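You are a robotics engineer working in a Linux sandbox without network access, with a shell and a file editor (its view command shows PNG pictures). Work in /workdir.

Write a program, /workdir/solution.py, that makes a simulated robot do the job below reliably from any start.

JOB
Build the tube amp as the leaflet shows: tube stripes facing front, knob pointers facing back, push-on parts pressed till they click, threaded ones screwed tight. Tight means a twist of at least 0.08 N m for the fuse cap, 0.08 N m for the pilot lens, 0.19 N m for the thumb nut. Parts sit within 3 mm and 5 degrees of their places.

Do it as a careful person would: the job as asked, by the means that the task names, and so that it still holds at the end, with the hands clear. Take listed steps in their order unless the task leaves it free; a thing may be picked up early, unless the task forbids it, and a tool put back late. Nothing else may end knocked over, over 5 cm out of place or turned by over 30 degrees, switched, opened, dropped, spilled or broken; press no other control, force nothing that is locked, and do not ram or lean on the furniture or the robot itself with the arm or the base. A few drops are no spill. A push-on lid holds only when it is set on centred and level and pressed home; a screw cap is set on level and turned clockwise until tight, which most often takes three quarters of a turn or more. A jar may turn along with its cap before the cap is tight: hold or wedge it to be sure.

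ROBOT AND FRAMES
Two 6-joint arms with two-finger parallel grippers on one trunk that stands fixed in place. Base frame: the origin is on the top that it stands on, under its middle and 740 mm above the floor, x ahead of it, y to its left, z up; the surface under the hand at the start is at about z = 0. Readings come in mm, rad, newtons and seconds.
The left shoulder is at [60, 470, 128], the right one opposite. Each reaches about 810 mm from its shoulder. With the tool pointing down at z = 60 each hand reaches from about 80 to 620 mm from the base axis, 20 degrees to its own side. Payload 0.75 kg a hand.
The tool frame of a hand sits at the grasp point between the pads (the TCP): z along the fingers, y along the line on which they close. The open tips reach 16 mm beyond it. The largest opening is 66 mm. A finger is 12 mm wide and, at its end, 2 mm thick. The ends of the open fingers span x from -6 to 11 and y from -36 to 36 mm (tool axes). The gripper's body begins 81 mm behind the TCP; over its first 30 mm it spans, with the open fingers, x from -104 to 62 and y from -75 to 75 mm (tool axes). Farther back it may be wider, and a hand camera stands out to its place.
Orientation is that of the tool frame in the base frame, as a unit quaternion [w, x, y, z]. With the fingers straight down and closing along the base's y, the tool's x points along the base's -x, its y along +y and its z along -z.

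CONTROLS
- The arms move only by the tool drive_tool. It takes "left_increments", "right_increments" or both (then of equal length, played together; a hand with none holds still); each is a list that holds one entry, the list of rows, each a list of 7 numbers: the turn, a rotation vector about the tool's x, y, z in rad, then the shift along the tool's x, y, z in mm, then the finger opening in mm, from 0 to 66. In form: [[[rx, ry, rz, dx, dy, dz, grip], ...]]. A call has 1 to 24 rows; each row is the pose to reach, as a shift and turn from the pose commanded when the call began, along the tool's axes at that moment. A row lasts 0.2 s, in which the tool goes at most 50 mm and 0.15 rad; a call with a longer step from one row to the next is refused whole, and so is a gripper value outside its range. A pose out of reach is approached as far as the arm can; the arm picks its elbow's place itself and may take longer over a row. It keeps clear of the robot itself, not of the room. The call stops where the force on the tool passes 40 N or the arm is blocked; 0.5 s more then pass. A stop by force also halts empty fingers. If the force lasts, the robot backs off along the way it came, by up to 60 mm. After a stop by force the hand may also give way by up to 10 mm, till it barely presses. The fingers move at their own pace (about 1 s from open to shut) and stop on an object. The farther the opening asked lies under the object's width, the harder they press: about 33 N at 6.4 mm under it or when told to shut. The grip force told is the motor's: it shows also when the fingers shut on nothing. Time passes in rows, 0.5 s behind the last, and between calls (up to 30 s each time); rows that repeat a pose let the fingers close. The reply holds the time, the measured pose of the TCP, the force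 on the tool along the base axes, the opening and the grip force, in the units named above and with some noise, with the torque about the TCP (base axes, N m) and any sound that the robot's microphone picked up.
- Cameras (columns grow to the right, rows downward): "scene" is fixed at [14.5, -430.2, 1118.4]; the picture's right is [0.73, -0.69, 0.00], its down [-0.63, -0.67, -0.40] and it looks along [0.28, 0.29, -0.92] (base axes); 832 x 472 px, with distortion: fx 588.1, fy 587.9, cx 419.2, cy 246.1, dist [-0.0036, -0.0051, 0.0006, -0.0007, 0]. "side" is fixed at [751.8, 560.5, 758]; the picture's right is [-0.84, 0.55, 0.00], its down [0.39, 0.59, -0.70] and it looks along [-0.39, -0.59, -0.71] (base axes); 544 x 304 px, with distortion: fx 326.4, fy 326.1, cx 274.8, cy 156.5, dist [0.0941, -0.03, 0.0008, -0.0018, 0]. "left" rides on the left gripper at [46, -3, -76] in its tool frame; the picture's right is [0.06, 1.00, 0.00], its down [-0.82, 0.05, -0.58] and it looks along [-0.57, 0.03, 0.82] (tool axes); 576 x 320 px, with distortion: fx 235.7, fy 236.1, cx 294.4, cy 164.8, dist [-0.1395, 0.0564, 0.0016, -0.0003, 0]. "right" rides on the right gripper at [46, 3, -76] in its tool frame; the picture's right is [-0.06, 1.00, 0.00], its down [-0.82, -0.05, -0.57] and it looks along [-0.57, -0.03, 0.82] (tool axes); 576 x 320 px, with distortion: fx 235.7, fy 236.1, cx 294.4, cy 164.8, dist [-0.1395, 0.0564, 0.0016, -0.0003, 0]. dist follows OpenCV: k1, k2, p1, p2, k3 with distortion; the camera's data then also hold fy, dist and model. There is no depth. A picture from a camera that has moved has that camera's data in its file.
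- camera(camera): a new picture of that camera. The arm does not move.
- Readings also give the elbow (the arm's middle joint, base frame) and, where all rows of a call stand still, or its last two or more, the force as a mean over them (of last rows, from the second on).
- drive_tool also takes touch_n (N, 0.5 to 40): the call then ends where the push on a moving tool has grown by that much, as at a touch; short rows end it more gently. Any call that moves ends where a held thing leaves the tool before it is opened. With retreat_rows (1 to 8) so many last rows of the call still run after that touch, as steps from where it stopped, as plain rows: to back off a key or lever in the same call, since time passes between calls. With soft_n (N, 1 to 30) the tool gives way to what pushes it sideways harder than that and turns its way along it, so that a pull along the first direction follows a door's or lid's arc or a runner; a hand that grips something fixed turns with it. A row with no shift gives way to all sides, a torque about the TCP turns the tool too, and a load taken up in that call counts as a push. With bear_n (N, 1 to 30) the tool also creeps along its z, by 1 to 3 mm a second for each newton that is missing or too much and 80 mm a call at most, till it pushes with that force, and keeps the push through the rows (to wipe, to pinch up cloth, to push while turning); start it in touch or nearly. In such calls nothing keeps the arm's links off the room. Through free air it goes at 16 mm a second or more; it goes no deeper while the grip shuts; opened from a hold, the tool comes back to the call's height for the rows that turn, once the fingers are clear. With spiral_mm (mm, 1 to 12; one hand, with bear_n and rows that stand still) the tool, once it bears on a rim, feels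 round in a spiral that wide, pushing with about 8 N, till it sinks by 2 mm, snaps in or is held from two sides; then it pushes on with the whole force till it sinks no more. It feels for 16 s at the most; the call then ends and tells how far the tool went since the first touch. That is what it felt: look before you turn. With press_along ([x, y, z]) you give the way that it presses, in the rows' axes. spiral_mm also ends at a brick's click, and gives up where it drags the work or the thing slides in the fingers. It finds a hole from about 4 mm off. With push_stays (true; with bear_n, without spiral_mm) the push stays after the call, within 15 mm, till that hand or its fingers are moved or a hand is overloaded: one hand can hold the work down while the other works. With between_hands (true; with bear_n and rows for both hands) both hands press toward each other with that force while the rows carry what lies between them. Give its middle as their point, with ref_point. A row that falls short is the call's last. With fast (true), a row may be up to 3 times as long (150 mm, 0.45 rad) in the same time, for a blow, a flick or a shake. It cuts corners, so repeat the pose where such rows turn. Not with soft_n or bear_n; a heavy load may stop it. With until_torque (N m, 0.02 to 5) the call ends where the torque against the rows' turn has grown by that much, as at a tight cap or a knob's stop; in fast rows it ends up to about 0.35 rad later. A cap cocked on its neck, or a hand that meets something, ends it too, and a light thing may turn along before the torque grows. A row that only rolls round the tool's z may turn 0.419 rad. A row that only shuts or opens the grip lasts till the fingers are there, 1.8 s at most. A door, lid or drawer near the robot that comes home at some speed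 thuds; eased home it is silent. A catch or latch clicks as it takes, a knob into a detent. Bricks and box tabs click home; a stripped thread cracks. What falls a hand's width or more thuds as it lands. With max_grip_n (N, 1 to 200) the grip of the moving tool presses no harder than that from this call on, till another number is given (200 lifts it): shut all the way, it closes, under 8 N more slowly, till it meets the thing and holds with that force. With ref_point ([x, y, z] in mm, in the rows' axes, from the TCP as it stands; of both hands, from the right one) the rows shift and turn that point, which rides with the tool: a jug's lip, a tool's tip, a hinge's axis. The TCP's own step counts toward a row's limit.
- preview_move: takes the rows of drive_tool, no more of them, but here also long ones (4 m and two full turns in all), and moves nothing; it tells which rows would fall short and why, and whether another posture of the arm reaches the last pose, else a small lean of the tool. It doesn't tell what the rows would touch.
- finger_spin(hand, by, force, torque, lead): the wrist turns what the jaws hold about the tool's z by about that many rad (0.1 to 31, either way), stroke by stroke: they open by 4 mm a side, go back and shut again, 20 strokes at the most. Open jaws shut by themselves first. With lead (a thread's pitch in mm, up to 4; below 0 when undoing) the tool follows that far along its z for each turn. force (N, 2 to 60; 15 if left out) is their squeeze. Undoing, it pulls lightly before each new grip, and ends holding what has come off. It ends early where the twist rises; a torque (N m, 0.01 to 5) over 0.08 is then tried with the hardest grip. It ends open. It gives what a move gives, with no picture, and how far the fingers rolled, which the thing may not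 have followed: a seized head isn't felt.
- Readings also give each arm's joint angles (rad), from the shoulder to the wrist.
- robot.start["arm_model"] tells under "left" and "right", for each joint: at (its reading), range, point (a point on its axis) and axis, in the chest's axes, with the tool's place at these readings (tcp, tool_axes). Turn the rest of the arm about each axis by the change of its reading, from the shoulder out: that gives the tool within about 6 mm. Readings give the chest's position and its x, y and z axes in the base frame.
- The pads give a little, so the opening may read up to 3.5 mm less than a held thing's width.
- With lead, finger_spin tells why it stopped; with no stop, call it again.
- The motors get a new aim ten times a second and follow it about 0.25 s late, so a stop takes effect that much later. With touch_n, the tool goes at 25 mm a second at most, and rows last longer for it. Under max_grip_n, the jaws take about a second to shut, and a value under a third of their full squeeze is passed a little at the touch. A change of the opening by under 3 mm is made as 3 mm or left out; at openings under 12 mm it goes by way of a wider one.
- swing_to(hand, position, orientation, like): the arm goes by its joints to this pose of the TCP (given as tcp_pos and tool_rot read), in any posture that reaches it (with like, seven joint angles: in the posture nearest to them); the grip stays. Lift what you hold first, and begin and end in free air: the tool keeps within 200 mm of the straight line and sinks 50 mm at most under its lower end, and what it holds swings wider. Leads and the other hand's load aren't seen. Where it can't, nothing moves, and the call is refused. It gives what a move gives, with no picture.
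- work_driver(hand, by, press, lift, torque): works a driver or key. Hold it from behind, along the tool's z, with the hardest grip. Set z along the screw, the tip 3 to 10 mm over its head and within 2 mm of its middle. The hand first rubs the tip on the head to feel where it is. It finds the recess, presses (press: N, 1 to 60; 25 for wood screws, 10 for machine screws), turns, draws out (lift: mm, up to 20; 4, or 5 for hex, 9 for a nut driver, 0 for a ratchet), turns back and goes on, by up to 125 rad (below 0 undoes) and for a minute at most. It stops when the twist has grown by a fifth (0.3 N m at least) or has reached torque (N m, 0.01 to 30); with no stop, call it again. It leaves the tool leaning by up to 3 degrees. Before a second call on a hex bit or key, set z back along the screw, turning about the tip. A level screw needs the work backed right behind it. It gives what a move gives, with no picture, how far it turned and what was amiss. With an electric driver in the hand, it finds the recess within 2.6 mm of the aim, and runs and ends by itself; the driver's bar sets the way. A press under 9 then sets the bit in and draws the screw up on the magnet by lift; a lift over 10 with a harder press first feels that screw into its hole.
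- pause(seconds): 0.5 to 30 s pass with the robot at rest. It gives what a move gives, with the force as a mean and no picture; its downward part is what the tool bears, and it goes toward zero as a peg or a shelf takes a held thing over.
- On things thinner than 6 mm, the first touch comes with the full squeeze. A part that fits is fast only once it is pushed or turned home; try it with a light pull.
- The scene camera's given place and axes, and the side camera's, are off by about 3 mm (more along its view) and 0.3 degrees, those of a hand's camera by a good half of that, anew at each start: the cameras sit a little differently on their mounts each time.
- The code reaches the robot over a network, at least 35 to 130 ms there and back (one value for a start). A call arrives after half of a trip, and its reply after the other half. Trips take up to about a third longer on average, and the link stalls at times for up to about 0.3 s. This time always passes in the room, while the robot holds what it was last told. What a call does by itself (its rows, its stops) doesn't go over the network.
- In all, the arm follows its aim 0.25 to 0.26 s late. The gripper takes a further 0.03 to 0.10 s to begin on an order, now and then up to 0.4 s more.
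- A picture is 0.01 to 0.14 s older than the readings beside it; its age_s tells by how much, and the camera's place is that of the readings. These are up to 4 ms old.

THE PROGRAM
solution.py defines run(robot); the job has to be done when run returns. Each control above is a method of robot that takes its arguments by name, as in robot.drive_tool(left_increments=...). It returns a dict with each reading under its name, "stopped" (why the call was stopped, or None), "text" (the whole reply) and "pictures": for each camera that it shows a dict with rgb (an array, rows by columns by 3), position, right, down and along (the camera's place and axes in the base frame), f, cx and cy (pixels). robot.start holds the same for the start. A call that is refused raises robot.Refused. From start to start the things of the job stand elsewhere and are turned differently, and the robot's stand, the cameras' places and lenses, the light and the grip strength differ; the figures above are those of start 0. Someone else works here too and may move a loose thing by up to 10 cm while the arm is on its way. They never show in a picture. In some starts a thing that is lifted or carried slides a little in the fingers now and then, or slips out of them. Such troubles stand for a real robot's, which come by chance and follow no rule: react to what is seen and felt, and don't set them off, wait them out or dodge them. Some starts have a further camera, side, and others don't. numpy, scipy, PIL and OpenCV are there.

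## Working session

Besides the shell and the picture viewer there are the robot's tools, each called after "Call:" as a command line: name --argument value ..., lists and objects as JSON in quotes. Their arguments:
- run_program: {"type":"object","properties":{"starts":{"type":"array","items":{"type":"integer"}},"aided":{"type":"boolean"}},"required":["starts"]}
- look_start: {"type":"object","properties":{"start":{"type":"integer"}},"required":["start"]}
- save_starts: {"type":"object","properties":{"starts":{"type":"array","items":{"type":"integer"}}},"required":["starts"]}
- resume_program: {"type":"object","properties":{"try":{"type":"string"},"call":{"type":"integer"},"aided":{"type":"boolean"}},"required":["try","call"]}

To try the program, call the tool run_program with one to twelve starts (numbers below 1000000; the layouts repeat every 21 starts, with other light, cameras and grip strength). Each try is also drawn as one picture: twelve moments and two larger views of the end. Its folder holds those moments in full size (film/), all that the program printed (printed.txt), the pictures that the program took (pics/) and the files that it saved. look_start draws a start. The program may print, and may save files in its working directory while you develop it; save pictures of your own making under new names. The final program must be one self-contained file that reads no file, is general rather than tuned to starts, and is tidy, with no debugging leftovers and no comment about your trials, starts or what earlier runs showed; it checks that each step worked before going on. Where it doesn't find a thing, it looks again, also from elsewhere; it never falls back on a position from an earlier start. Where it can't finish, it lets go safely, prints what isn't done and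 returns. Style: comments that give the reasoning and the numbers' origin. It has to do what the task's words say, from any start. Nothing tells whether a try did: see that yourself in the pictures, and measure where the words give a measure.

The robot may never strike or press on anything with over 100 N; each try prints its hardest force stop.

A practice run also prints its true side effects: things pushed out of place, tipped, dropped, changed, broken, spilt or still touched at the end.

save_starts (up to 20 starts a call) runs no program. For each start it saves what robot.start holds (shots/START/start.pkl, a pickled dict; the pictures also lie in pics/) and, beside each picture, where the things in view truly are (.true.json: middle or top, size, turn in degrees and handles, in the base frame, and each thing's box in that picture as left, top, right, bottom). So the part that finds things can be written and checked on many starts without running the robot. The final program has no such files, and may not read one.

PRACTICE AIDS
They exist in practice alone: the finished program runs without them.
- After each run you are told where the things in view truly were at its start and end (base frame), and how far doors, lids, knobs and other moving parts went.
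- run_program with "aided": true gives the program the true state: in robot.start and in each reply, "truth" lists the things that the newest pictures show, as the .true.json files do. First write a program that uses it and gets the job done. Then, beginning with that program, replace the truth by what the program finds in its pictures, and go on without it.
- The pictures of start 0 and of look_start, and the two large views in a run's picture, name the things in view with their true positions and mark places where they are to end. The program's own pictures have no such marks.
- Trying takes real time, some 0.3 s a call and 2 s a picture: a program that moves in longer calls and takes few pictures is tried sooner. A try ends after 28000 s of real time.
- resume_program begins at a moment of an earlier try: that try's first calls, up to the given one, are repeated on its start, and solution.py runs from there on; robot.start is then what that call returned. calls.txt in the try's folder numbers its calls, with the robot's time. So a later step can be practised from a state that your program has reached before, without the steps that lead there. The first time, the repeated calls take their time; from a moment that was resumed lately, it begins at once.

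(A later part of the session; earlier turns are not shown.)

```bash
cd /workdir && cat src/c_view.py src/d_shapes.py
```

```text
# ------------------------------------------------------------------------------------------------
# Pictures, and fitting the edges of a model to them
# ------------------------------------------------------------------------------------------------

PAINTS = ("red", "blue", "green", "orange", "brass", "grey", "dark")


def ring(x, y, z, radius, polarity=0, count=28):
    """Edge points of a level circle. An edge point is a row of position, tangent and polarity:
    +1 where the picture gets lighter outward, -1 where darker, 0 where that depends on the light."""
    a = np.linspace(0, 2 * np.pi, count, endpoint=False)
    c, s, zero = np.cos(a), np.sin(a), np.zeros(count)
    return np.c_[x + radius * c, y + radius * s, z + zero, -s, c, zero, polarity + zero]


def line(start, end, polarity=0, count=25):
    """Edge points of a straight line; "outward" is to its right, seen from above."""
    tangent = unit(np.subtract(end, start, dtype=float))
    return np.c_[np.linspace(start, end, count), np.tile(tangent, (count, 1)), np.full(count, polarity)]


def moved_edges(frame, edges):
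    return np.c_[apply(frame, edges[:, :3]), edges[:, 3:6] @ frame[:3, :3].T, edges[:, 6]]


def camera_pose(picture):
    axes = np.array([picture["right"], picture["down"], picture["along"]], float).T
    return pose(picture["position"], rotation(rotation_vector(axes)))


class View:
    """A picture with its lens and the camera's pose in the world."""

    def __init__(self, picture, camera):
        self.camera, self.frame = camera, camera_pose(picture)
        self.joints, self.tracked = None, False  # for a hand's camera: its arm's posture, and whether it made out the chassis
        self.rgb = np.asarray(picture["rgb"], np.float32)
        self.height, self.width = self.rgb.shape[:2]
        self.focal = np.array([picture["f"], picture.get("fy", picture["f"])], float)
        self.centre = np.array([picture["cx"], picture["cy"]], float)
        self.dist = np.array(picture.get("dist", np.zeros(5)), float)
        self.blocked = np.zeros(self.rgb.shape[:2], bool)
        # In logarithms an edge is as strong in the shade as in the light; the 25 keeps the grain of black down.
        self.log = cv2.GaussianBlur(np.log(self.rgb + 25), (0, 0), 0.7)
        self.grey = self.log.mean(2)
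        self.known_slopes = {}

    @property
    def eye(self):
        return place_of(self.frame)

    def pixels(self, local):
        """Pixels of points given in the camera's axes; far outside the picture if they can't be seen."""
        depth = np.maximum(local[..., 2], 1e-3)
        x, y = local[..., 0] / depth, local[..., 1] / depth
        k1, k2, p1, p2, k3 = self.dist
        r2 = np.minimum(x * x + y * y, 4.0)  # the lens polynomial holds only within the picture
        gain = 1 + r2 * (k1 + r2 * (k2 + r2 * k3))
        bent = np.stack([x * gain + 2 * p1 * x * y + p2 * (r2 + 2 * x * x),
                         y * gain + 2 * p2 * x * y + p1 * (r2 + 2 * y * y)], -1)
        return np.clip(bent * self.focal + self.centre, -5000, 5000)

    def project(self, points, frame=None):
        frame = self.frame if frame is None else frame
        return self.pixels((points - frame[..., None, :3, 3]) @ frame[..., :3, :3])

    def lookup(self, image, uv):
        """The image's values at the nearest pixels."""
        return image[np.clip(np.rint(uv[..., 1]), 0, self.height - 1).astype(int),
                     np.clip(np.rint(uv[..., 0]), 0, self.width - 1).astype(int)]

    def shows(self, uv):
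        """Whether these pixels are in the picture and not covered by the hand's own fingers."""
        inside = (uv > 2).all(-1) & (uv[..., 0] < self.width - 3) & (uv[..., 1] < self.height - 3)
        return inside & ~self.lookup(self.blocked, uv)

    def sees(self, points, solids=(), grow=0.0):
        seen = self.shows(self.project(points))
        for solid in solids:
            seen[seen] = ~solid.hides(points[seen], self.eye, grow)
        return seen

    def block_fingers(self, tool_in_camera, opening):
        """Masks the fingers, with three pixels to spare for the camera's mounting error."""
        mask = np.zeros(self.blocked.shape, np.uint8)
        for side in (-1, 1):
            rings = np.array([[(x, side * (opening / 2 + y), z) for x in (x0, x1) for y in (inner, outer)]
                              for z, x0, x1, inner, outer in FINGER])
            steps = np.linspace(rings[:-1], rings[1:], 5, axis=1).reshape(-1, 4, 3)
            for corners in np.concatenate([steps[:-1], steps[1:]], 1):
                local = apply(tool_in_camera, corners)
                if local[:, 2].min() > 5:
                    cv2.fillConvexPoly(mask, cv2.convexHull(np.rint(self.pixels(local)).astype(np.int32)), 1)
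        self.blocked = cv2.dilate(mask, np.ones((7, 7), np.uint8)) > 0

    def normals(self, edges, frame=None):
        """Pixels of the edge points and the picture's directions across the edges."""
        uv = self.project(edges[..., :3], frame)
        along = unit(self.project(edges[..., :3] + 0.2 * edges[..., 3:6], frame) - uv)
        return uv, np.stack([-along[..., 1], along[..., 0]], -1)

    def slopes(self, blur):
        """The direction of the strongest change of colour at each pixel, at full length only for clear edges."""
        if blur not in self.known_slopes:
            smooth = cv2.GaussianBlur(self.log, (0, 0), blur)
            both = np.stack([cv2.Sobel(smooth, -1, 1, 0), cv2.Sobel(smooth, -1, 0, 1)], -1) / 8
            channel = (both ** 2).sum(-1).argmax(-1)
            best = np.take_along_axis(both, channel[..., None, None], 2)[:, :, 0]
            best /= norm(best, axis=-1, keepdims=True) + 0.02
            best[self.blocked] = best[[0, -1]] = best[:, [0, -1]] = 0
            self.known_slopes[blur] = best
        return self.known_slopes[blur]

    def agreement(self, slopes, uv, across, polarity):
        """About 1 for an edge point on a picture's edge of its direction, about 0 anywhere else."""
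        slope = self.lookup(slopes, uv)
        crossing = (slope * across).sum(-1)
        return np.where(polarity == 0, 2 * np.abs(crossing) - 1.27 * norm(slope, axis=-1), crossing * polarity)

    def find_edges(self, edges, reach):
        """Seeks each edge point across its edge, preferring near ones. Gives which were found, where, and the normals."""
        uv, across = self.normals(edges)
        steps = np.arange(-reach - 1, reach + 1.01, 0.5)
        grid = (uv[:, None] + steps[:, None] * across[:, None]).astype(np.float32)
        profile = cv2.remap(self.log, grid[..., 0], grid[..., 1], cv2.INTER_CUBIC, borderMode=cv2.BORDER_REPLICATE)
        change = profile[:, 2:] - profile[:, :-2]
        strength = norm(change, axis=2) * (change.sum(2) * edges[:, 6:7] >= 0)
        before, here, after, steps = strength[:, :-2], strength[:, 1:-1], strength[:, 2:], steps[2:-2]
        score = np.where((here > before) & (here >= after), np.minimum(here, 0.25), 0) * np.exp(-0.85 * (steps / reach) ** 2)
        best = np.arange(len(edges)), score.argmax(1)
        fraction = 0.25 * (before[best] - after[best]) / np.minimum(before[best] - 2 * here[best] + after[best], -1e-6)
        found = score[best] > 0.035
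        return found, (uv + (steps[best[1]] + fraction)[:, None] * across)[found], across[found]

    def find_dots(self, points, reach):
        """Seeks small dark dots. Gives which were found, and where."""
        darkness = cv2.GaussianBlur(self.grey, (0, 0), 2.2) - cv2.GaussianBlur(self.grey, (0, 0), 0.6)
        steps = np.arange(-reach, reach + 0.01, 0.25)
        offsets = np.stack(np.meshgrid(steps, steps), -1).reshape(-1, 2)
        grid = (self.project(points)[:, None] + offsets).astype(np.float32)
        values = cv2.remap(darkness, grid[..., 0], grid[..., 1], cv2.INTER_CUBIC)
        best = values.argmax(1)
        found = (np.abs(offsets[best]).max(1) < reach) & (values.max(1) > 0.025)
        return found, grid[np.arange(len(points)), best][found]


def likeness(view, shape, frames, blur):
    """For each of a stack of poses: how well the shape's edges agree with the picture's, and what share of them is in it."""
    frames, edges, _ = shape.sketches(frames, view.eye)
    uv, across = view.normals(edges, inv(frames) @ view.frame)
    return view.agreement(view.slopes(blur), uv, across, edges[..., 6]).mean(-1), view.shows(uv).mean(-1)


def robust_step(residuals, size, prior_offset, prior_weight, scale, noise=1.0):
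    """One Gauss-Newton step for `size` unknowns with a prior, in which far-off residuals count little.
    residuals(step) gives pixels for a stack of steps. Returns the step and the information in the residuals."""
    table = residuals(np.vstack([np.zeros(size), 1e-4 * np.eye(size)]))
    slope = (table[0] - table[1:]).T / 1e-4
    weight = 1 / (1 + (table[0] / scale) ** 2) / noise ** 2
    information = slope.T @ (slope * weight[:, None])
    return np.linalg.solve(information + prior_weight,
                           slope.T @ (weight * table[0]) - prior_weight @ prior_offset), information

@dataclass
class Fit:
    frame: np.ndarray
    information: np.ndarray  # what the picture alone tells on the frame's twist
    hits: int  # marks that lie on the picture's own
    share: float

    def alone(self, prior, covariance):
        """Takes the prior out of the fit again. Gives the pose that the picture alone speaks for, and its covariance."""
        noise = inv(self.information + 1e-3 * inv(covariance))
        return nudged(prior, noise @ (self.information + inv(covariance)) @ twist_between(prior, self.frame)), noise


def fit(view, shape, prior, covariance, solids=()):
    """Moves a shape from its prior pose till its edges and dots meet the picture's. None if too little of it is in view."""
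    def visible(frame):
        edges, dots = shape.marks(apply(inv(frame), [view.eye])[0])
        places = apply(frame, dots)
        near = norm(places - view.eye, axis=1) < 1.25 * view.focal[0]  # farther dots are under 2 px
        return edges[view.sees(apply(frame, edges[:, :3]), solids)], dots[near & view.sees(places, solids)]

    def cameras(frame, twists):
        return inv(nudged(frame, twists)) @ view.frame

    weight, (edges, dots) = inv(covariance), visible(prior)
    if len(edges) < 20:
        return None

    # The less is known, the more poses are drawn from the prior; each is also slid across the picture.
    some = edges[::1 + len(edges) // 200]
    draws = np.random.default_rng(0).multivariate_normal(np.zeros(6), covariance, 300)
    blur = np.median(np.std(view.project(some[:, :3], cameras(prior, draws[:30])), axis=0).max(-1))
    draws = np.vstack([np.zeros(6), draws[:int(np.clip(blur ** 2, 0, 300))]])
    reach = int(np.clip(2 * blur, 4, 12)) // 2 * 2
    slides, starts = np.mgrid[-reach:reach + 1:2, -reach:reach + 1:2].reshape(2, -1).T, []
    for draw, uv, across in zip(draws, *view.normals(some, cameras(prior, draws))):
        score = view.agreement(view.slopes(1.3), uv + slides[:, None], across, some[:, 6]).mean(-1)
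        starts.append((score.max(), nudged(prior, draw), uv + slides[score.argmax()]))

    fits = []
    for _, frame, wanted in sorted(starts, key=lambda start: -start[0])[:4]:
        step, _ = robust_step(lambda d: (wanted - view.project(some[:, :3], cameras(frame, d))).reshape(len(d), -1),
                              6, twist_between(prior, frame), weight, 1e3)
        frame = nudged(frame, step)
        for reach in (4, 3, 2, 2):
            edges, dots = visible(frame)
            if len(edges) < 20:
                break
            on_edge, edge_uv, across = view.find_edges(moved_edges(frame, edges), reach)
            on_dot, dot_uv = view.find_dots(apply(frame, dots), min(reach, 3)) if len(dots) else ([], np.zeros((0, 2)))

            def residuals(d):
                frames = cameras(frame, d)
                return np.hstack([((edge_uv - view.project(edges[on_edge, :3], frames)) * across).sum(-1),
                                  1.5 * (dot_uv - view.project(dots[on_dot], frames)).reshape(len(d), -1)])
            for _ in range(3):
                step, information = robust_step(residuals, 6, twist_between(prior, frame), weight, 0.3 * reach)
                frame = nudged(frame, step)
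        else:
            hits = int((np.abs(residuals(np.zeros((1, 6)))) < 0.8).sum())
            fits.append(Fit(frame, information, hits, hits / (len(edges) + 2 * len(dots))))
    return max(fits, key=lambda found: found.hits, default=None)


# ------------------------------------------------------------------------------------------------
# What the things look like
# ------------------------------------------------------------------------------------------------
# All sizes come from fitting these models to close hand-camera pictures taken from many sides.

class Printed:
    """A shape whose edges and dots lie on its top, so that the same ones show from anywhere above."""

    def __init__(self, edges, dots=()):
        self.edges, self.dots = np.vstack(edges), np.reshape(dots, (-1, 3))

    def marks(self, eye):
        return self.edges, self.dots

    def sketches(self, frames, eye):
        return frames, self.edges[::1 + len(self.edges) // 150], np.zeros((0, 4))


class Turned:
    """A shape that is round about its z. Its origin is the middle of its lower end."""

    def __init__(self, outline, rims, bends=(), glass=None, paints=(), mark=()):
        """Outline, rims and bends are pairs of z and radius. The outline bounds what is opaque, from the
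        bottom up. Rims always show as edges; bends, the soft corners of a dome, only where the sight grazes
        them. Glass is a clear wall: z from, z to and radius. Paints are z, radius and colour of places on
        the surface. The mark is the edges of a stripe or pointer."""
        self.outline = np.array(outline, float)
        self.height = self.outline[-1, 0]
        self.walls = [(*low, *high) for low, high in zip(self.outline, self.outline[1:]) if high[0] - low[0] > 1.4]
        if glass:
            self.walls.append((glass[0], glass[2], glass[1], glass[2]))
        self.rims, self.bends = (np.vstack([np.zeros((0, 7))] + [ring(0, 0, z, r, 0, int(8 + 2.4 * r)) for z, r in circles])
                                 for circles in (rims, bends))
        self.mark = np.vstack([np.zeros((0, 7)), *mark])
        spots = np.array([(r * np.cos(a), r * np.sin(a), z, PAINTS.index(paint))
                          for z, r, paint in paints for a in rad([-50, -25, 0, 25, 50])])
        # For searching: a fixed number of edge points and painted spots, as seen from every 10 degrees of height.
        self.edge_table, self.spot_table = [], []
        for angle in rad(np.arange(5, 180, 10)):
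            eye = 300 * (np.sin(angle) * X + np.cos(angle) * Z) + self.height / 2 * Z
            edges, shown = self.marks(eye)[0], ~self.covers(spots[:, :3], eye)
            self.edge_table.append(edges[np.linspace(0, len(edges) - 1, 60).astype(int)])
            self.spot_table.append(np.c_[spots[:, :3], np.where(shown, spots[:, 3], -1)])
        self.edge_table, self.spot_table = np.array(self.edge_table), np.array(self.spot_table)

    def facing(self, points, eye, dz):
        """Above zero where the wall dz higher than each point is turned toward the eye."""
        z, radius = points[:, 2] + dz, np.hypot(points[:, 0], points[:, 1])
        slope = (np.interp(z + 0.01, *self.outline.T) - np.interp(z - 0.01, *self.outline.T)) / 0.02
        return (np.c_[points[:, :2], -slope * radius] * (eye - points)).sum(1)

    def covers(self, points, eye):
        """Whether the shape hides these points of its own from the eye."""
        ray = points[..., None, :] + unit(eye - points)[..., None, :] * np.geomspace(1, 70, 16)[:, None]
        radius = np.interp(ray[..., 2], *self.outline.T, left=0, right=0)
        return (np.hypot(ray[..., 0], ray[..., 1]) < radius - 0.2).any(-1)

    def marks(self, eye):
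        """The edges that an eye at this place sees, and no dots."""
        grazed = self.facing(self.bends[:, :3], eye, -0.1) * self.facing(self.bends[:, :3], eye, 0.1) < 0
        edges = [self.rims, self.bends[grazed]]
        for z0, r0, z1, r1 in self.walls:
            graze = (r0 + (r1 - r0) / (z1 - z0) * (eye[2] - z0)) / np.hypot(*eye[:2])
            for side in (-1, 1) * int(abs(graze) < 1):
                a = np.arctan2(eye[1], eye[0]) + side * np.arccos(graze)
                out, count = np.array([np.cos(a), np.sin(a), 0]), int(np.ceil((z1 - z0) / 2.5))
                edges.append(line(r0 * out + z0 * Z, r1 * out + z1 * Z, 0, 2 * count + 1)[1::2])
        edges = np.vstack(edges)
        return edges[~self.covers(edges[:, :3], eye)], np.zeros((0, 3))

    def sketches(self, frames, eye):
        """The frames turned to face the eye, and the tabled edges and spots for each."""
        x, y, z = np.einsum("ni,nij->jn", eye - place_of(frames), frames[:, :3, :3])
        row = np.minimum(np.arctan2(np.hypot(x, y), z - self.height / 2) // rad(10), 17).astype(int)
        return frames @ turn(Z, np.arctan2(y, x)), self.edge_table[row], self.spot_table[row]


def rectangle(x, y, z, polarity=0, count=25, corner=6):
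    """Edge points of a level rectangle with these half sides, without its corners."""
    corners = np.array([(-x, -y, z), (x, -y, z), (x, y, z), (-x, y, z)], float)
    return np.vstack([line(a + corner * unit(b - a), b - corner * unit(b - a), polarity, count)
                      for a, b in zip(corners, np.roll(corners, -1, 0))])


# The chassis's frame lies on the table under the middle octal socket; x runs to the right and y to the back.
PLATE = 56.0
FUSE_AT, LENS_AT = (-155.0, -82.0), (157.0, -82.0)
KNOBS_AT = [(x, -72.0) for x in (34.0, 73.0, 112.0)]
SMALL_AT = [(x, -60.0) for x in (-104.0, -58.0, -12.0)]
CLAMPS_AT = [(x, 74.0) for x in (-29.0, 29.0)]
OCTALS_AT = [(x, 0.0) for x in (-58.0, 0.0, 58.0)]
POSTS_AT = [(x, 0.0) for x in (-104.0, 104.0)]
FUSE_TOP, LENS_TOP, SHAFT_TOP, SMALL_TOP, CLAMP_TOP, OCTAL_TOP = 79.0, 66.0, 70.0, 64.5, 68.0, 71.0
POST_TOP, STUD_TOP = 160.0, 180.0

CHASSIS = Printed(
    [ring(*at, OCTAL_TOP - 0.55, 17.8, 0, 40) for at in OCTALS_AT]
    + [ring(*at, SMALL_TOP, 12.1, -1) for at in SMALL_AT] + [ring(*at, SMALL_TOP - 1, 6.2, 1, 20) for at in SMALL_AT]
    + [ring(*at, CLAMP_TOP, 15.7, 1, 36) for at in CLAMPS_AT]
    + [ring(*FUSE_AT, FUSE_TOP, 8.9, 0, 20), ring(*LENS_AT, LENS_TOP - 0.4, 10, 0, 20), ring(*LENS_AT, LENS_TOP, 7.5, 0, 20),
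       line((-178.8, 105, 53.5), (-178.8, -105, 53.5), -1), line((178.8, -105, 53.5), (178.8, 105, 53.5), -1),
       line((170, 110.1, 52), (-170, 110.1, 52), -1, 40), line((-170, -110.1, 52), (170, -110.1, 52), -1, 40)],
    # Printed dots round the knob shafts, and the octal sockets' pin holes but for the two beside the keyway.
    [(x + 16.2 * np.sin(a), y + 16.2 * np.cos(a), PLATE) for x, y in KNOBS_AT for a in rad(np.arange(-135, 136, 27))]
    + [(x + 8.9 * np.cos(a), y + 8.9 * np.sin(a), OCTAL_TOP) for x, y in OCTALS_AT for a in rad(np.arange(-22.5, 203, 45))])
CHASSIS_BODY = box((-184, 184), (-110, 110), (0, PLATE))
CHASSIS_FITTINGS = (
    [box((side * 88, side * 171), (63, 96), (PLATE, PLATE + 62)) for side in (-1, 1)]
    + [box((side * 99, side * 160), (50, 108), (PLATE, PLATE + 54)) for side in (-1, 1)]
    + [cylinder(*at, (PLATE, POST_TOP), 7) for at in POSTS_AT] + [cylinder(*at, (POST_TOP, STUD_TOP), 3) for at in POSTS_AT]
    + [cylinder(*at, (PLATE, OCTAL_TOP), 18) for at in OCTALS_AT] + [cylinder(*at, (PLATE, SMALL_TOP), 12) for at in SMALL_AT]
    + [cylinder(*at, (PLATE, CLAMP_TOP), 18) for at in CLAMPS_AT] + [cylinder(*at, (PLATE, SHAFT_TOP), 3) for at in KNOBS_AT]
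    + [cylinder(*FUSE_AT, (PLATE, FUSE_TOP), 9), cylinder(*LENS_AT, (PLATE, LENS_TOP), 10)])

# Two boards hold the parts: one has rings for the tubes, the other rings for fuse and lens and rests for the guard.
BOARD_TOP = 8.0
BOARD_BODY = box((-126, 126), (-99, 99), (0, BOARD_TOP))
SMALL_RINGS, BIG_RINGS = ([(x, y) for y in (-62.0, 0.0, 62.0)] for x in (-96.0, -32.0))
FUSE_RING, LENS_RING = (90.0, 68.0), (90.0, 12.0)
TUBE_BOARD = Printed([rectangle(126, 99, BOARD_TOP, 0, 30)] + [ring(*at, 16, 13.3, 1, 12) for at in SMALL_RINGS]
                     + [ring(*at, 23.5, 18, 1, 12) for at in BIG_RINGS])
TUBE_BOARD_FITTINGS = [cylinder(*at, (0, 16), 13.5) for at in SMALL_RINGS] + [cylinder(*at, (0, 23.5), 18) for at in BIG_RINGS]
KNOB_BOARD = Printed([rectangle(126, 99, BOARD_TOP, 0, 30), ring(*FUSE_RING, 30, 8.9, 0, 20), ring(*FUSE_RING, 30, 3.7, 0, 10),
                      ring(*LENS_RING, 16, 10.4, 0, 20), ring(*LENS_RING, 16, 6.4, 0, 14)])
KNOB_BOARD_FITTINGS = ([cylinder(*FUSE_RING, (0, 30), 9), cylinder(*LENS_RING, (0, 16), 10.5)]
                       + [box((x - 6, x + 6), (-90, -30), (0, 20)) for x in (-65, 65)])


def octal_tube(height, base):
    """A big tube: spigot, base with its stripe, and in the glass a mica disc, the anode and a mirror dome."""
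    dome = [(height - 8, 13.4), (height - 4, 11.2)]
    return Turned([(0, 4), (14, 4), (14, 15.8), (34, 15.8), (34, 4), (42, 4), (42, 13), (42.6, 13), (42.6, 7),
                   (height - 12.3, 7), (height - 12.3, 14.2), *dome, (height + 0.8, 0)],
                  [(14, 15.8), (34, 15.8), (42.6, 13), (42.6, 7), (height - 12.3, 14.2)], dome, (34, height - 11, 14.3),
                  [(20, 15.8, base), (28, 15.8, base), (52, 7, "dark"), (height - 22, 7, "dark")],
                  [line((3.1, -16.1, 17), (3.1, -16.1, 32), -1, 10), line((-3.1, -16.1, 32), (-3.1, -16.1, 17), -1, 10)])


LENS_DOME = [(20.3, 8.3), (22.7, 6.9), (24.1, 3.9)]
SMALL_DOME = [(46.4, 10), (50.8, 7.6)]
SHAPES = {
    "fuse cap": Turned([(0, 3), (21.3, 3), (21.3, 12.1), (35, 12.1)], [(0, 3), (3.8, 3), (17, 3), (21.3, 12.1), (35, 12.1)],
                       paints=[(25, 12.1, "grey"), (31, 12.1, "grey"), (35, 6, "grey")]),
    "pilot lens": Turned([(0, 6), (7, 6), (7, 11.7), (18, 11.7), (18, 9.1), *LENS_DOME, (24.6, 0)],
                         [(0, 6), (7, 11.7), (18, 11.7), (18, 9.1)], LENS_DOME, paints=[(*at, "green") for at in LENS_DOME]),
    "knob": Turned([(0, 12.5), (2, 12.5), (2, 10.9), (18, 10.3)], [(1, 12.5), (18, 10.3)],
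                   paints=[(1, 12.5, "dark"), (7, 10.7, "dark"), (13, 10.5, "dark"), (18, 7, "grey")],
                   mark=[line((1.2, 1, 18), (1.2, 9, 18), -1, 10), line((-1.2, 9, 18), (-1.2, 1, 18), -1, 10)]),
    "small tube": Turned([(0, 1), (14, 1), (14, 9.3), (14.5, 9.3), (14.5, 5.1), (43.6, 5.1), (43.6, 10.3), *SMALL_DOME, (54.7, 0)],
                         [(14.5, 9.3), (14.5, 5.1), (43.6, 10.3)], SMALL_DOME, (7, 45, 10.5),
                         [(z, 5.1, "dark") for z in (19, 26, 33)] + [(52.5, 4, "grey")]),
    "shield": Turned([(0, 14.8), (10, 14.8), (13, 14.3), (60.2, 14.3), (62, 13)], [(0, 14.8), (0, 13.5), (62, 13), (62, 6.7)],
                     [(60.2, 14.3)], paints=[(z, 14.3, "red") for z in (15, 31, 47)] + [(62, 10, "red")]),
    "capacitor": Turned([(0, 13), (1, 14), (75, 14), (76, 13)], [(76, 11.5)], [(0, 13), (1, 14), (75, 14), (76, 13)],
                        paints=[(z, 14, "blue") for z in (15, 38, 61)] + [(0, 6, "blue"), (76, 6, "grey")]),
    "power tube": octal_tube(92, "dark"),
    "rectifier": octal_tube(84, "orange"),
    "guard": Printed([rectangle(118, 23, 8, 0, 20)] + [ring(x, 0, 8, 3.6, 0, 14) for x in (-104, 104)]
                     + [line((x + 2.6 * side, -14 * side, 8.4), (x + 2.6 * side, 14 * side, 8.4), -1, 4)
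                        for x in np.arange(-78, 79, 12) for side in (-1, 1)]),
    "thumb nut": Turned([(0, 7), (4, 7), (4, 12.8), (14, 12.8)], [(4, 12.8), (14, 12.8), (14, 3.1)],
                        paints=[(9, 12.8, "brass"), (14, 10, "brass"), (14, 6, "brass")]),
}
```

```bash
cd /workdir && cat src/e_arm.py src/f_cell.py x/dev.py x/s1.py build.py
```

```text
# ------------------------------------------------------------------------------------------------
# An arm: where it truly is, and how to get it where it should be
# ------------------------------------------------------------------------------------------------

# A joint comes to rest this far behind its command (friction) and this far below it (weight).
FRICTION = np.array([2.7, 15.0, 6.0, 2.5, 3.2, 3.4]) * 1e-3
SAG = np.array([0.0, 14.0, 5.0, 0.0, 3.0, 0.0]) * 1e-3
# What the readings leave open, as standard deviations: the joints' zeros, the twist of the arm's stand
# against the chassis as the scene camera has placed it, and the twist of the camera on its mount.
ERROR_SIZES = np.r_[rad([0.8, 0.5, 0.7, 2.0, 2.5, 3.0]), rad([0.2, 0.2, 0.6]), 6, 6, 1, rad([0.17] * 3), 1.3, 1.3, 1.8]
VIEW_ERROR = spread(0.08, 0.25)  # what these errors leave unexplained of a camera's pose
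ROW_TURN, ROW_SHIFT, ROWS = 0.14, 46.0, 20  # under drive_tool's limits, and a call stays under half a turn


class Arm:
    """Joint angles here are those read; poses are true ones, as far as the pictures have taught the errors."""

    def __init__(self, robot, side):
        self.robot, self.side = robot, side
        model = robot.start["arm_model"][side]
        self.shoulder = np.add(robot.start["chest position"], model["point"][1])
        self.errors, self.doubt = np.zeros(18), np.diag(ERROR_SIZES ** 2)
        self.friction = np.zeros(6)  # how far the command leads each joint, apart from its sag
        self.opening = FULL_OPENING
        self.note(robot.start)
        self.nominal_mount = inv(joint_frames(self.shoulder, self.joints)[-1]) @ camera_pose(robot.start["pictures"][side])

    def note(self, reply):
        """Takes over the readings of a reply."""
        w, *xyz = reply[self.side + "_tool_rot"]
        self.joints = solve_joints(self.shoulder, pose(reply[self.side + "_tcp_pos"], Rotation.from_quat([*xyz, w]).as_matrix()))
        self.width, self.force = reply[self.side + "_width"], np.array(reply[self.side + "_ft_force"])
        self.reply = reply
        return reply

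    @property
    def stand(self):
        return pose(self.shoulder) @ nudged(np.eye(4), self.errors[6:12]) @ pose(-self.shoulder)

    @property
    def mount(self):
        return self.nominal_mount @ nudged(np.eye(4), self.errors[12:])

    @property
    def tool(self):
        return self.tool_at(self.joints)

    def tool_at(self, joints):
        return self.stand @ joint_frames(self.shoulder, joints + self.errors[:6])[-1]

    def joints_for(self, tool):
        return solve_joints(self.shoulder, inv(self.stand) @ tool) - self.errors[:6]

    def error_slopes(self, joints=None):
        """How each error twists the camera."""
        joints = self.joints if joints is None else joints
        tool = self.tool_at(joints)
        camera = tool @ self.mount
        return np.hstack([carried(place_of(camera) - place_of(tool)) @ jacobian(self.shoulder, joints + self.errors[:6]),
                          carried(place_of(camera) - self.shoulder), np.kron(np.eye(2), camera[:3, :3])])

    def picture(self):
        picture = self.robot.camera(camera=self.side)["pictures"][self.side]
        # The arm creeps on a little after a move, and the picture comes with the fresher reading.
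        self.joints = solve_joints(self.shoulder, camera_pose(picture) @ inv(self.nominal_mount))
        view = View(picture, self.side)
        view.joints = self.joints
        view.block_fingers(inv(self.mount), self.width)
        self.locate(view)
        return view

    def locate(self, view):
        """Gives a view of this hand its pose, by the errors as they are known now."""
        view.frame = self.tool_at(view.joints) @ self.mount

    def drive(self, rows, **options):
        """Plays rows of turn and shift with the fingers' present order."""
        rows = np.c_[rows, np.full(len(rows), self.opening)]
        return self.note(self.robot.drive_tool(**{self.side + "_increments": [rows.tolist()]}, **options))

    def follow(self, path, rest=0, **options):
        """Moves through these joint angles, leading each joint by its friction. Gives why it stopped, if it did."""
        path = np.vstack([self.joints, path])
        leads = [self.friction]
        for step in np.diff(path, axis=0):
            # A step of a tenth of the friction isn't worth turning the lead round, which is itself that uncertain.
            leads.append(np.clip(leads[-1] + 10 * step, -FRICTION, FRICTION))
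        commands = path + leads - SAG
        while True:
            poses = joint_frames(self.shoulder, commands)[-1]
            steps = twist_between(poses[:-1], poses[1:])
            long = np.flatnonzero((norm(steps[:, :3], axis=1) > ROW_TURN) | (norm(steps[:, 3:], axis=1) > ROW_SHIFT))
            if not len(long):
                break
            commands = np.insert(commands, long + 1, (commands[long] + commands[long + 1]) / 2, axis=0)
        poses = np.concatenate([poses] + [poses[-1:]] * rest)
        for first in range(0, len(poses) - 1, ROWS):
            rows = inv(poses[first]) @ poses[first + 1:first + 1 + ROWS]
            stopped = self.drive(np.c_[rotation_vector(rows[:, :3, :3]), place_of(rows)], **options)["stopped"]
            if stopped:
                self.friction = np.clip(SAG, -FRICTION, FRICTION)  # the command now lies at the reading
                return stopped
        self.friction = np.clip(commands[-1] + SAG - self.joints, -FRICTION, FRICTION) * 0.3 + 0.7 * leads[-1]
        return None

    def line(self, goal, step):
        """Joint angles along the straight line to a pose."""
        twist = twist_between(self.tool, goal)
        count = int(np.ceil(max(norm(twist[3:]) / step, norm(twist[:3]) / 0.1, 1e-6)))
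        path = self.joints_for(nudged(self.tool, np.linspace(0, 1, count + 1)[1:, None] * twist))
        if joint_slack(path).min() < -0.1 or np.abs(np.diff(np.vstack([self.joints, path]), axis=0)).max() > 1.0:
            raise Trouble(f"the {self.side} arm can't go straight there")
        return path

    def glide(self, goal, step=12.0, **options):
        return self.follow(self.line(goal, step), **options)

    def settle(self, goal, point=(0, 0, 0), across=1.0, upright=1.8):
        """Goes straight to a pose and corrects till a point of the tool is within these mm of its place.
        Each move ends about 1 mm off by chance, so finer limits only mean more tries."""
        for _ in range(7):
            off = (apply(self.tool, [point]) - apply(goal, [point]))[0]
            if norm(off[:2]) < across and abs(off[2]) < upright and norm(twist_between(self.tool, goal)[:3]) < rad(1):
                return
            # The shoulder has the most friction, and leaving the height as it is mostly spares it a reversal.
            stopped = self.glide(shift(z=off[2] * (abs(off[2]) < upright)) @ goal, rest=1)
            if stopped:
                raise Trouble(f"the {self.side} arm was stopped: {stopped}")

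    def set_fingers(self, opening, **options):
        self.opening = float(np.clip(opening, 0, FULL_OPENING))
        return self.drive(np.zeros((1, 6)), **options)
# ------------------------------------------------------------------------------------------------
# The work cell: what stands where, and ways through it
# ------------------------------------------------------------------------------------------------

TABLE = box((-150, 900), (-900, 900), (-100, 0))
# The leaflet stands at the table's far right and leans back by 30 degrees.
LEAFLET = box((0, 150), (-650, -190), (0, 310)).moved(shift(508) @ turn(Y, rad(30)))
# The stretch of table that the arms can work on.
FIELD_X, FIELD_Y = (110, 570), (-560, 560)


def rod(start, end, radius):
    middle = aligned(pose(np.add(start, end) / 2), np.subtract(end, start))
    return Solid(middle, np.array([radius, radius, norm(np.subtract(end, start)) / 2]), True)


def grid(xs, ys, step):
    return np.stack(np.meshgrid(np.arange(xs[0], xs[1] + 1e-6, step), np.arange(ys[0], ys[1] + 1e-6, step), [0.0]), -1).reshape(-1, 3)


@dataclass(eq=False)
class Stand:
    """The chassis or a board: it stands flat on the table and may slide when it is pushed."""
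    shape: Printed
    body: Solid
    fittings: list
    frame: np.ndarray = None

    def solids(self):
        return [] if self.frame is None else [solid.moved(self.frame) for solid in [self.body, *self.fittings]]

    def search(self, view, xs, ys):
        """Tries every place and turn within these bounds in one picture, then the best ones more finely."""
        def best(places, yaws, blur):
            results = []
            for yaw in yaws:
                frames = pose(places) @ turn(Z, yaw)
                score = likeness(view, self.shape, frames, blur)[0]
                results.append((score.max(), yaw, places[score.argmax()]))
            return sorted(results, key=lambda result: -result[0])

        rough, near = best(grid(xs, ys, 8), rad(np.arange(0, 360, 4)), 2.0), grid((-8, 8), (-8, 8), 2)
        score, yaw, place = max((best(place + near, yaw + rad(np.arange(-3, 3.1)), 1.0)[0] for _, yaw, place in rough[:8]),
                                key=lambda result: result[0])
        self.frame = pose(place) @ turn(Z, yaw)
        return score


class Cell:
    def __init__(self, robot):
        self.robot = robot
        self.arms = [Arm(robot, side) for side in ("left", "right")]
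        self.random = np.random.default_rng(1)
        # The scene camera's pole rises from the origin; each arm stands on a foot under its shoulder.
        self.furniture = [TABLE, LEAFLET, cylinder(0, 0, (0, 90), 55), rod((0, 0, 50), robot.start["pictures"]["scene"]["position"], 35)]
        self.furniture += [cylinder(*arm.shoulder[:2], zs, radius) for arm in self.arms for zs, radius in (((0, 25), 110), ((0, 130), 75))]
        self.chassis = Stand(CHASSIS, CHASSIS_BODY, CHASSIS_FITTINGS)
        self.boards = [Stand(TUBE_BOARD, BOARD_BODY, TUBE_BOARD_FITTINGS), Stand(KNOB_BOARD, BOARD_BODY, KNOB_BOARD_FITTINGS)]
        self.chassis_doubt = np.zeros((6, 6))  # at first the chassis defines the world; later it may have slid
        self.parts = []
        self.unseen = [box(FIELD_X, FIELD_Y, (0, STUD_TOP))]  # room that may hold things not yet found

    def things(self, but=()):
        """The solids of all that stands on the table."""
        return [solid for thing in [self.chassis, *self.boards, *self.parts] if thing not in but for solid in thing.solids()]

    def solids(self, arm, but=()):
        """All that this arm must keep clear of."""
        other = self.arms[1 - self.arms.index(arm)]
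        joints = [place_of(frame) for frame in joint_frames(other.shoulder, other.joints)]
        links = [rod(joints[1], joints[2], 50), rod(joints[2], joints[4], 50), box((-105, 65), (-78, 78), (-230, TIP)).moved(other.tool)]
        return self.furniture + self.unseen + links + self.things(but)

    def gaps(self, arm, joints, opening, solids, load=None):
        """The least gap between the solids and the arm, its hand and its load (spheres in tool axes)."""
        spheres = hand_spheres(opening) if load is None else np.vstack([hand_spheres(opening), load])
        links, radii = arm_spheres(arm.shoulder, joints)
        return np.minimum(clearance(solids, apply(arm.tool_at(joints), spheres[:, :3]), spheres[:, 3]),
                          clearance(solids, links[..., 4:, :], radii[4:]))

    def route(self, arm, goal, solids, load=None):
        """Joint angles, a row apart, on a free way to the goal: straight if it can be, else by places high up."""
        ends, opening = np.array([arm.joints, goal]), max(arm.opening, arm.width)
        # The hand strays some 10 mm from a fast path; near the ends it may be as close to things as it is there.
        end_gaps = self.gaps(arm, ends, opening, solids, load)

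        def leg(start, end):
            frames = arm.tool_at(np.linspace(start, end, 13))
            steps = twist_between(frames[:-1], frames[1:])
            rows = 12 * max(norm(steps[:, :3], axis=1).max() / 0.12, norm(steps[:, 3:], axis=1).max() / 36, 0.1)
            return np.linspace(start, end, 2 * int(np.ceil(rows)) + 1)[1:]

        def free(path):
            away = norm(place_of(arm.tool_at(path))[:, None] - place_of(arm.tool_at(ends)), axis=-1)
            needed = np.minimum((end_gaps - 2 + 0.25 * away).min(1), 22)
            return np.all(self.gaps(arm, path, opening, solids, load) >= needed)

        def raised(joints, height):
            """The same wrist angles with the wrist that much higher, drawn in where it must be."""
            wrist = place_of(joint_frames(arm.shoulder, joints)[4]) - arm.shoulder + height * Z
            wrist[:2] *= min(1.0, np.sqrt(max(570 ** 2 - wrist[2] ** 2, 1)) / norm(wrist[:2]))
            out = np.r_[solve_joints(np.zeros(3), pose(wrist - WRIST_TO_TCP * Z) @ HAND_DOWN)[:3], joints[3:]]
            out[4] -= (out[1:3].sum() - joints[1:3].sum()) * np.cos(joints[3])
            return np.clip(out, JOINT_LOW, JOINT_HIGH)

        heights = sorted(itertools.product((0, 40, 90, 160), repeat=2), key=sum)
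        ways = [[raised(end, height) for end, height in zip(ends, pair) if height] for pair in heights]
        for _ in range(60):
            first, last = (raised(end, self.random.uniform(20, 220)) for end in ends)
            between = first + self.random.uniform() * (last - first) + self.random.normal(0, [0.2, 0.2, 0.2, 0.3, 0.4, 0.5])
            ways.append([first, np.clip(between, JOINT_LOW, JOINT_HIGH), last])
        for stops in ways:
            stops = [arm.joints, *stops, goal]
            path = np.vstack([leg(start, end) for start, end in zip(stops, stops[1:])])
            if free(path):
                return path[1::2]
        raise Trouble(f"no free way for the {arm.side} arm")

    def travel(self, arm, joints, load=None):
        stopped = arm.follow(self.route(arm, joints, self.solids(arm), load), rest=1)
        if stopped:
            raise Trouble(f"the {arm.side} arm was stopped on its way: {stopped}")

    def park(self, arm):
        """Beside its own foot an arm is out of the other's way and out of the scene camera's view of the table."""
        joints = arm.joints_for(shift(200, np.sign(arm.shoulder[1]) * 560, 300) @ HAND_DOWN)
        if np.abs(joints - arm.joints).max() > 0.15:
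            self.travel(arm, joints)

    def viewpoints(self, arm, targets, distances, tilts, count=150):
        """Free postures that aim the hand's camera at one of the targets, from a distance and at an angle from
        straight above within these bounds. Gives their joint angles and camera poses."""
        n, random = 2000, self.random
        about = turn(Z, random.uniform(0, 2 * np.pi, n))
        cameras = about @ turn(Y, rad(random.uniform(*tilts, n))) @ turn(Z, random.uniform(0, 2 * np.pi, n)) @ HAND_DOWN
        aim = cameras[:, :3, :3] @ unit(np.array([0, -0.25, 1]))  # the fingers cover part of the picture's lower half
        cameras[:, :3, 3] = random.choice(np.reshape(targets, (-1, 3)), n) - aim * random.uniform(*distances, (n, 1))
        joints = arm.joints_for(cameras @ inv(arm.mount))
        keep = np.flatnonzero(joint_slack(joints) > 0.03)[:3 * count]
        if len(keep):
            keep = keep[self.gaps(arm, joints[keep], arm.opening, self.solids(arm)) >= 18][:count]
        return joints[keep], cameras[keep]

    def look_from_best(self, arm, joints, merits):
        """Takes a picture from the posture of the highest merit, less a little for the way there."""
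        for i in np.argsort(0.1 * np.abs(joints - arm.joints).max(1) - merits)[:4]:
            try:
                self.travel(arm, joints[i])
                return self.look(arm)
            except Trouble:
                continue
        raise Trouble(f"the {arm.side} arm finds no place to look from")

    def look(self, arm):
        """A picture by the hand's camera. Where it shows the chassis, that tells the arm's errors and
        how far the chassis has slid: a Kalman update of both."""
        view, chassis = arm.picture(), self.chassis

        def seen_through_errors():
            """The twist of the chassis that the picture would show for each error and each slide."""
            lever = carried(place_of(chassis.frame) - place_of(arm.tool @ arm.mount))
            return np.hstack([-lever @ arm.error_slopes(), np.eye(6)]), lever

        slopes, lever = seen_through_errors()
        doubt, unmodelled = block_diag(arm.doubt, self.chassis_doubt), lever @ VIEW_ERROR @ lever.T
        prior = slopes @ doubt @ slopes.T + unmodelled
        found = fit(view, CHASSIS, chassis.frame, 2 * prior, self.things()[1:])
        # Right fits hit 60 to 90 percent of the marks, wrong ones under 40.
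        view.tracked = found is not None and found.hits >= 40 and found.share >= 0.5
        if view.tracked:
            seen, noise = found.alone(chassis.frame, 2 * prior)
            noise += unmodelled + spread((0.25, 0.25, 0.05), 0.15)  # edges are never quite where a model has them
            seen, errors, frame, change = inv(view.frame) @ seen, arm.errors, chassis.frame, np.zeros(24)
            for _ in range(2):
                slopes, _ = seen_through_errors()
                gain = doubt @ slopes.T @ inv(slopes @ doubt @ slopes.T + noise)
                change = gain @ (twist_between(chassis.frame, arm.tool @ arm.mount @ seen) + slopes @ change)
                arm.errors, chassis.frame = errors + change[:18], nudged(frame, change[18:])
            doubt = (np.eye(24) - gain @ slopes) @ doubt
            arm.doubt, self.chassis_doubt = doubt[:18, :18], doubt[18:, 18:]
            arm.locate(view)
        return view

    def calibrate(self, arm):
        """Looks at the chassis from the postures that tell most about the arm's errors. Gives the views."""
        targets = apply(self.chassis.frame, grid((-80, 100), (-70, 20), 10) + PLATE * Z)
        joints, _ = self.viewpoints(arm, targets, (170, 300), (0, 50))
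        views = []
        while sum(view.tracked for view in views) < 7:  # after seven the next view is foreseen within 0.5 mm
            if len(views) > 14:
                raise Trouble(f"the {arm.side} camera does not make out the chassis")
            news = [np.linalg.slogdet(np.eye(6) + inv(4 * VIEW_ERROR) @ slopes @ arm.doubt @ slopes.T)[1]
                    for slopes in map(arm.error_slopes, joints)]
            views.append(self.look_from_best(arm, joints, 0.4 * np.array(news)))
            joints = joints[np.abs(joints - arm.joints).max(1) > 0.15]
        return views

    def survey(self, arm, points, times):
        """Takes pictures till those points that the arm can get into view have been seen so many times from near."""
        def sighted(camera):
            """Marks the points that lie in the picture's upper part or between the fingers."""
            x, y, z = np.moveaxis((points - camera[..., None, :3, 3]) @ camera[..., :3, :3], -1, 0)
            steep = camera[..., None, 2, 3] > 0.62 * np.sqrt(x * x + y * y + z * z)
            return steep & (z < 380) & (y > -0.62 * z) & (np.abs(x) < 1.1 * z) & ((y < -0.12 * z) | (y < 0.6 * z) & (np.abs(x) < 0.25 * z))

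        joints, cameras = self.viewpoints(arm, points, (230, 330), (0, 35), 300)
        sights, views = sighted(cameras), []
        wanted = times * sights.any(0).astype(float)
        while len(views) < 4 * times and len(joints) and (wanted > 0).mean() > 0.04:
            merits = (sights * wanted ** 2).sum(1)
            views.append(self.look_from_best(arm, joints, 3 * merits / merits.max()))
            wanted = np.maximum(wanted - sighted(views[-1].frame), 0)
            fresh = norm(place_of(cameras) - views[-1].eye, axis=1) > 70
            joints, cameras, sights = joints[fresh], cameras[fresh], sights[fresh]
        return views



# ---- development wrapper: logs pictures and calls
import pickle,time
np.set_printoptions(precision=1,suppress=True,linewidth=200)
LOG=[]
def things(r):
    t=r.get('truth');return t if isinstance(t,list) or t is None else t['things']
class Logged:
    def __init__(s,robot): s.r=robot;s.start=robot.start;s.n=0;s.last=robot.start
    def __getattr__(s,name):
        f=getattr(s.r,name)
        if name=='Refused': return f
        def call(**kw):
            r=f(**kw);s.n+=1
            if name=='camera': c=kw['camera'];LOG.append(dict(side=c,pic=r['pictures'][c],truth=things(r),call=s.n,width=s.last.get(c+'_width')))
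            else: s.last=r
            return r
        return call
def run(robot):
    robot=Logged(robot);c=Cell(robot);t=time.time();views=[]
    try:
        for a in c.arms: c.park(a)
        v=View(robot.camera(camera='scene')['pictures']['scene'],'scene')
        sc=[c.chassis.search(v,(180,480),(-200,120)),c.boards[0].search(v,(260,420),(160,340)),c.boards[1].search(v,(260,420),(-480,-320))]
        c.unseen=[box(FIELD_X,FIELD_Y,(0,110))]
        for a in c.arms:
            vs=c.calibrate(a);n=len(vs);s=np.sign(a.shoulder[1])
            pts=grid((130,550),sorted((s*20,s*540)),20);pts=pts[clearance([c.chassis.solids()[0],LEAFLET],pts[:,None],0)>0]
            vs+=c.survey(a,pts,3);c.park(a);views+=vs
            for x in vs: a.locate(x)
            print(n,len(vs)-n,end=' | ')
        print(np.round(sc,2)*100,round(time.time()-t))
    finally:
        for l,x in zip(LOG[1:],views): l['frame']=x.frame;l['joints']=x.joints;l['tracked']=x.tracked
        pickle.dump(dict(log=LOG,start={k:x for k,x in robot.start.items()},err=[(a.errors,a.doubt) for a in c.arms],stands=[s.frame for s in [c.chassis,*c.boards]]),open('survey.pkl','wb'))
import sys,glob,re
def core():
    return ''.join(open(f).read() for f in sorted(glob.glob('/workdir/src/*.py')))
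if __name__=='__main__':
    s=core()
    open('/workdir/core.py','w').write(s)
    for extra in sys.argv[1:]: s+='\n'+open(extra).read()
    open('/workdir/solution.py','w').write(s.rstrip()+'\n')
    compile(s,'solution.py','exec'); print(len(s.splitlines()),'lines')
```

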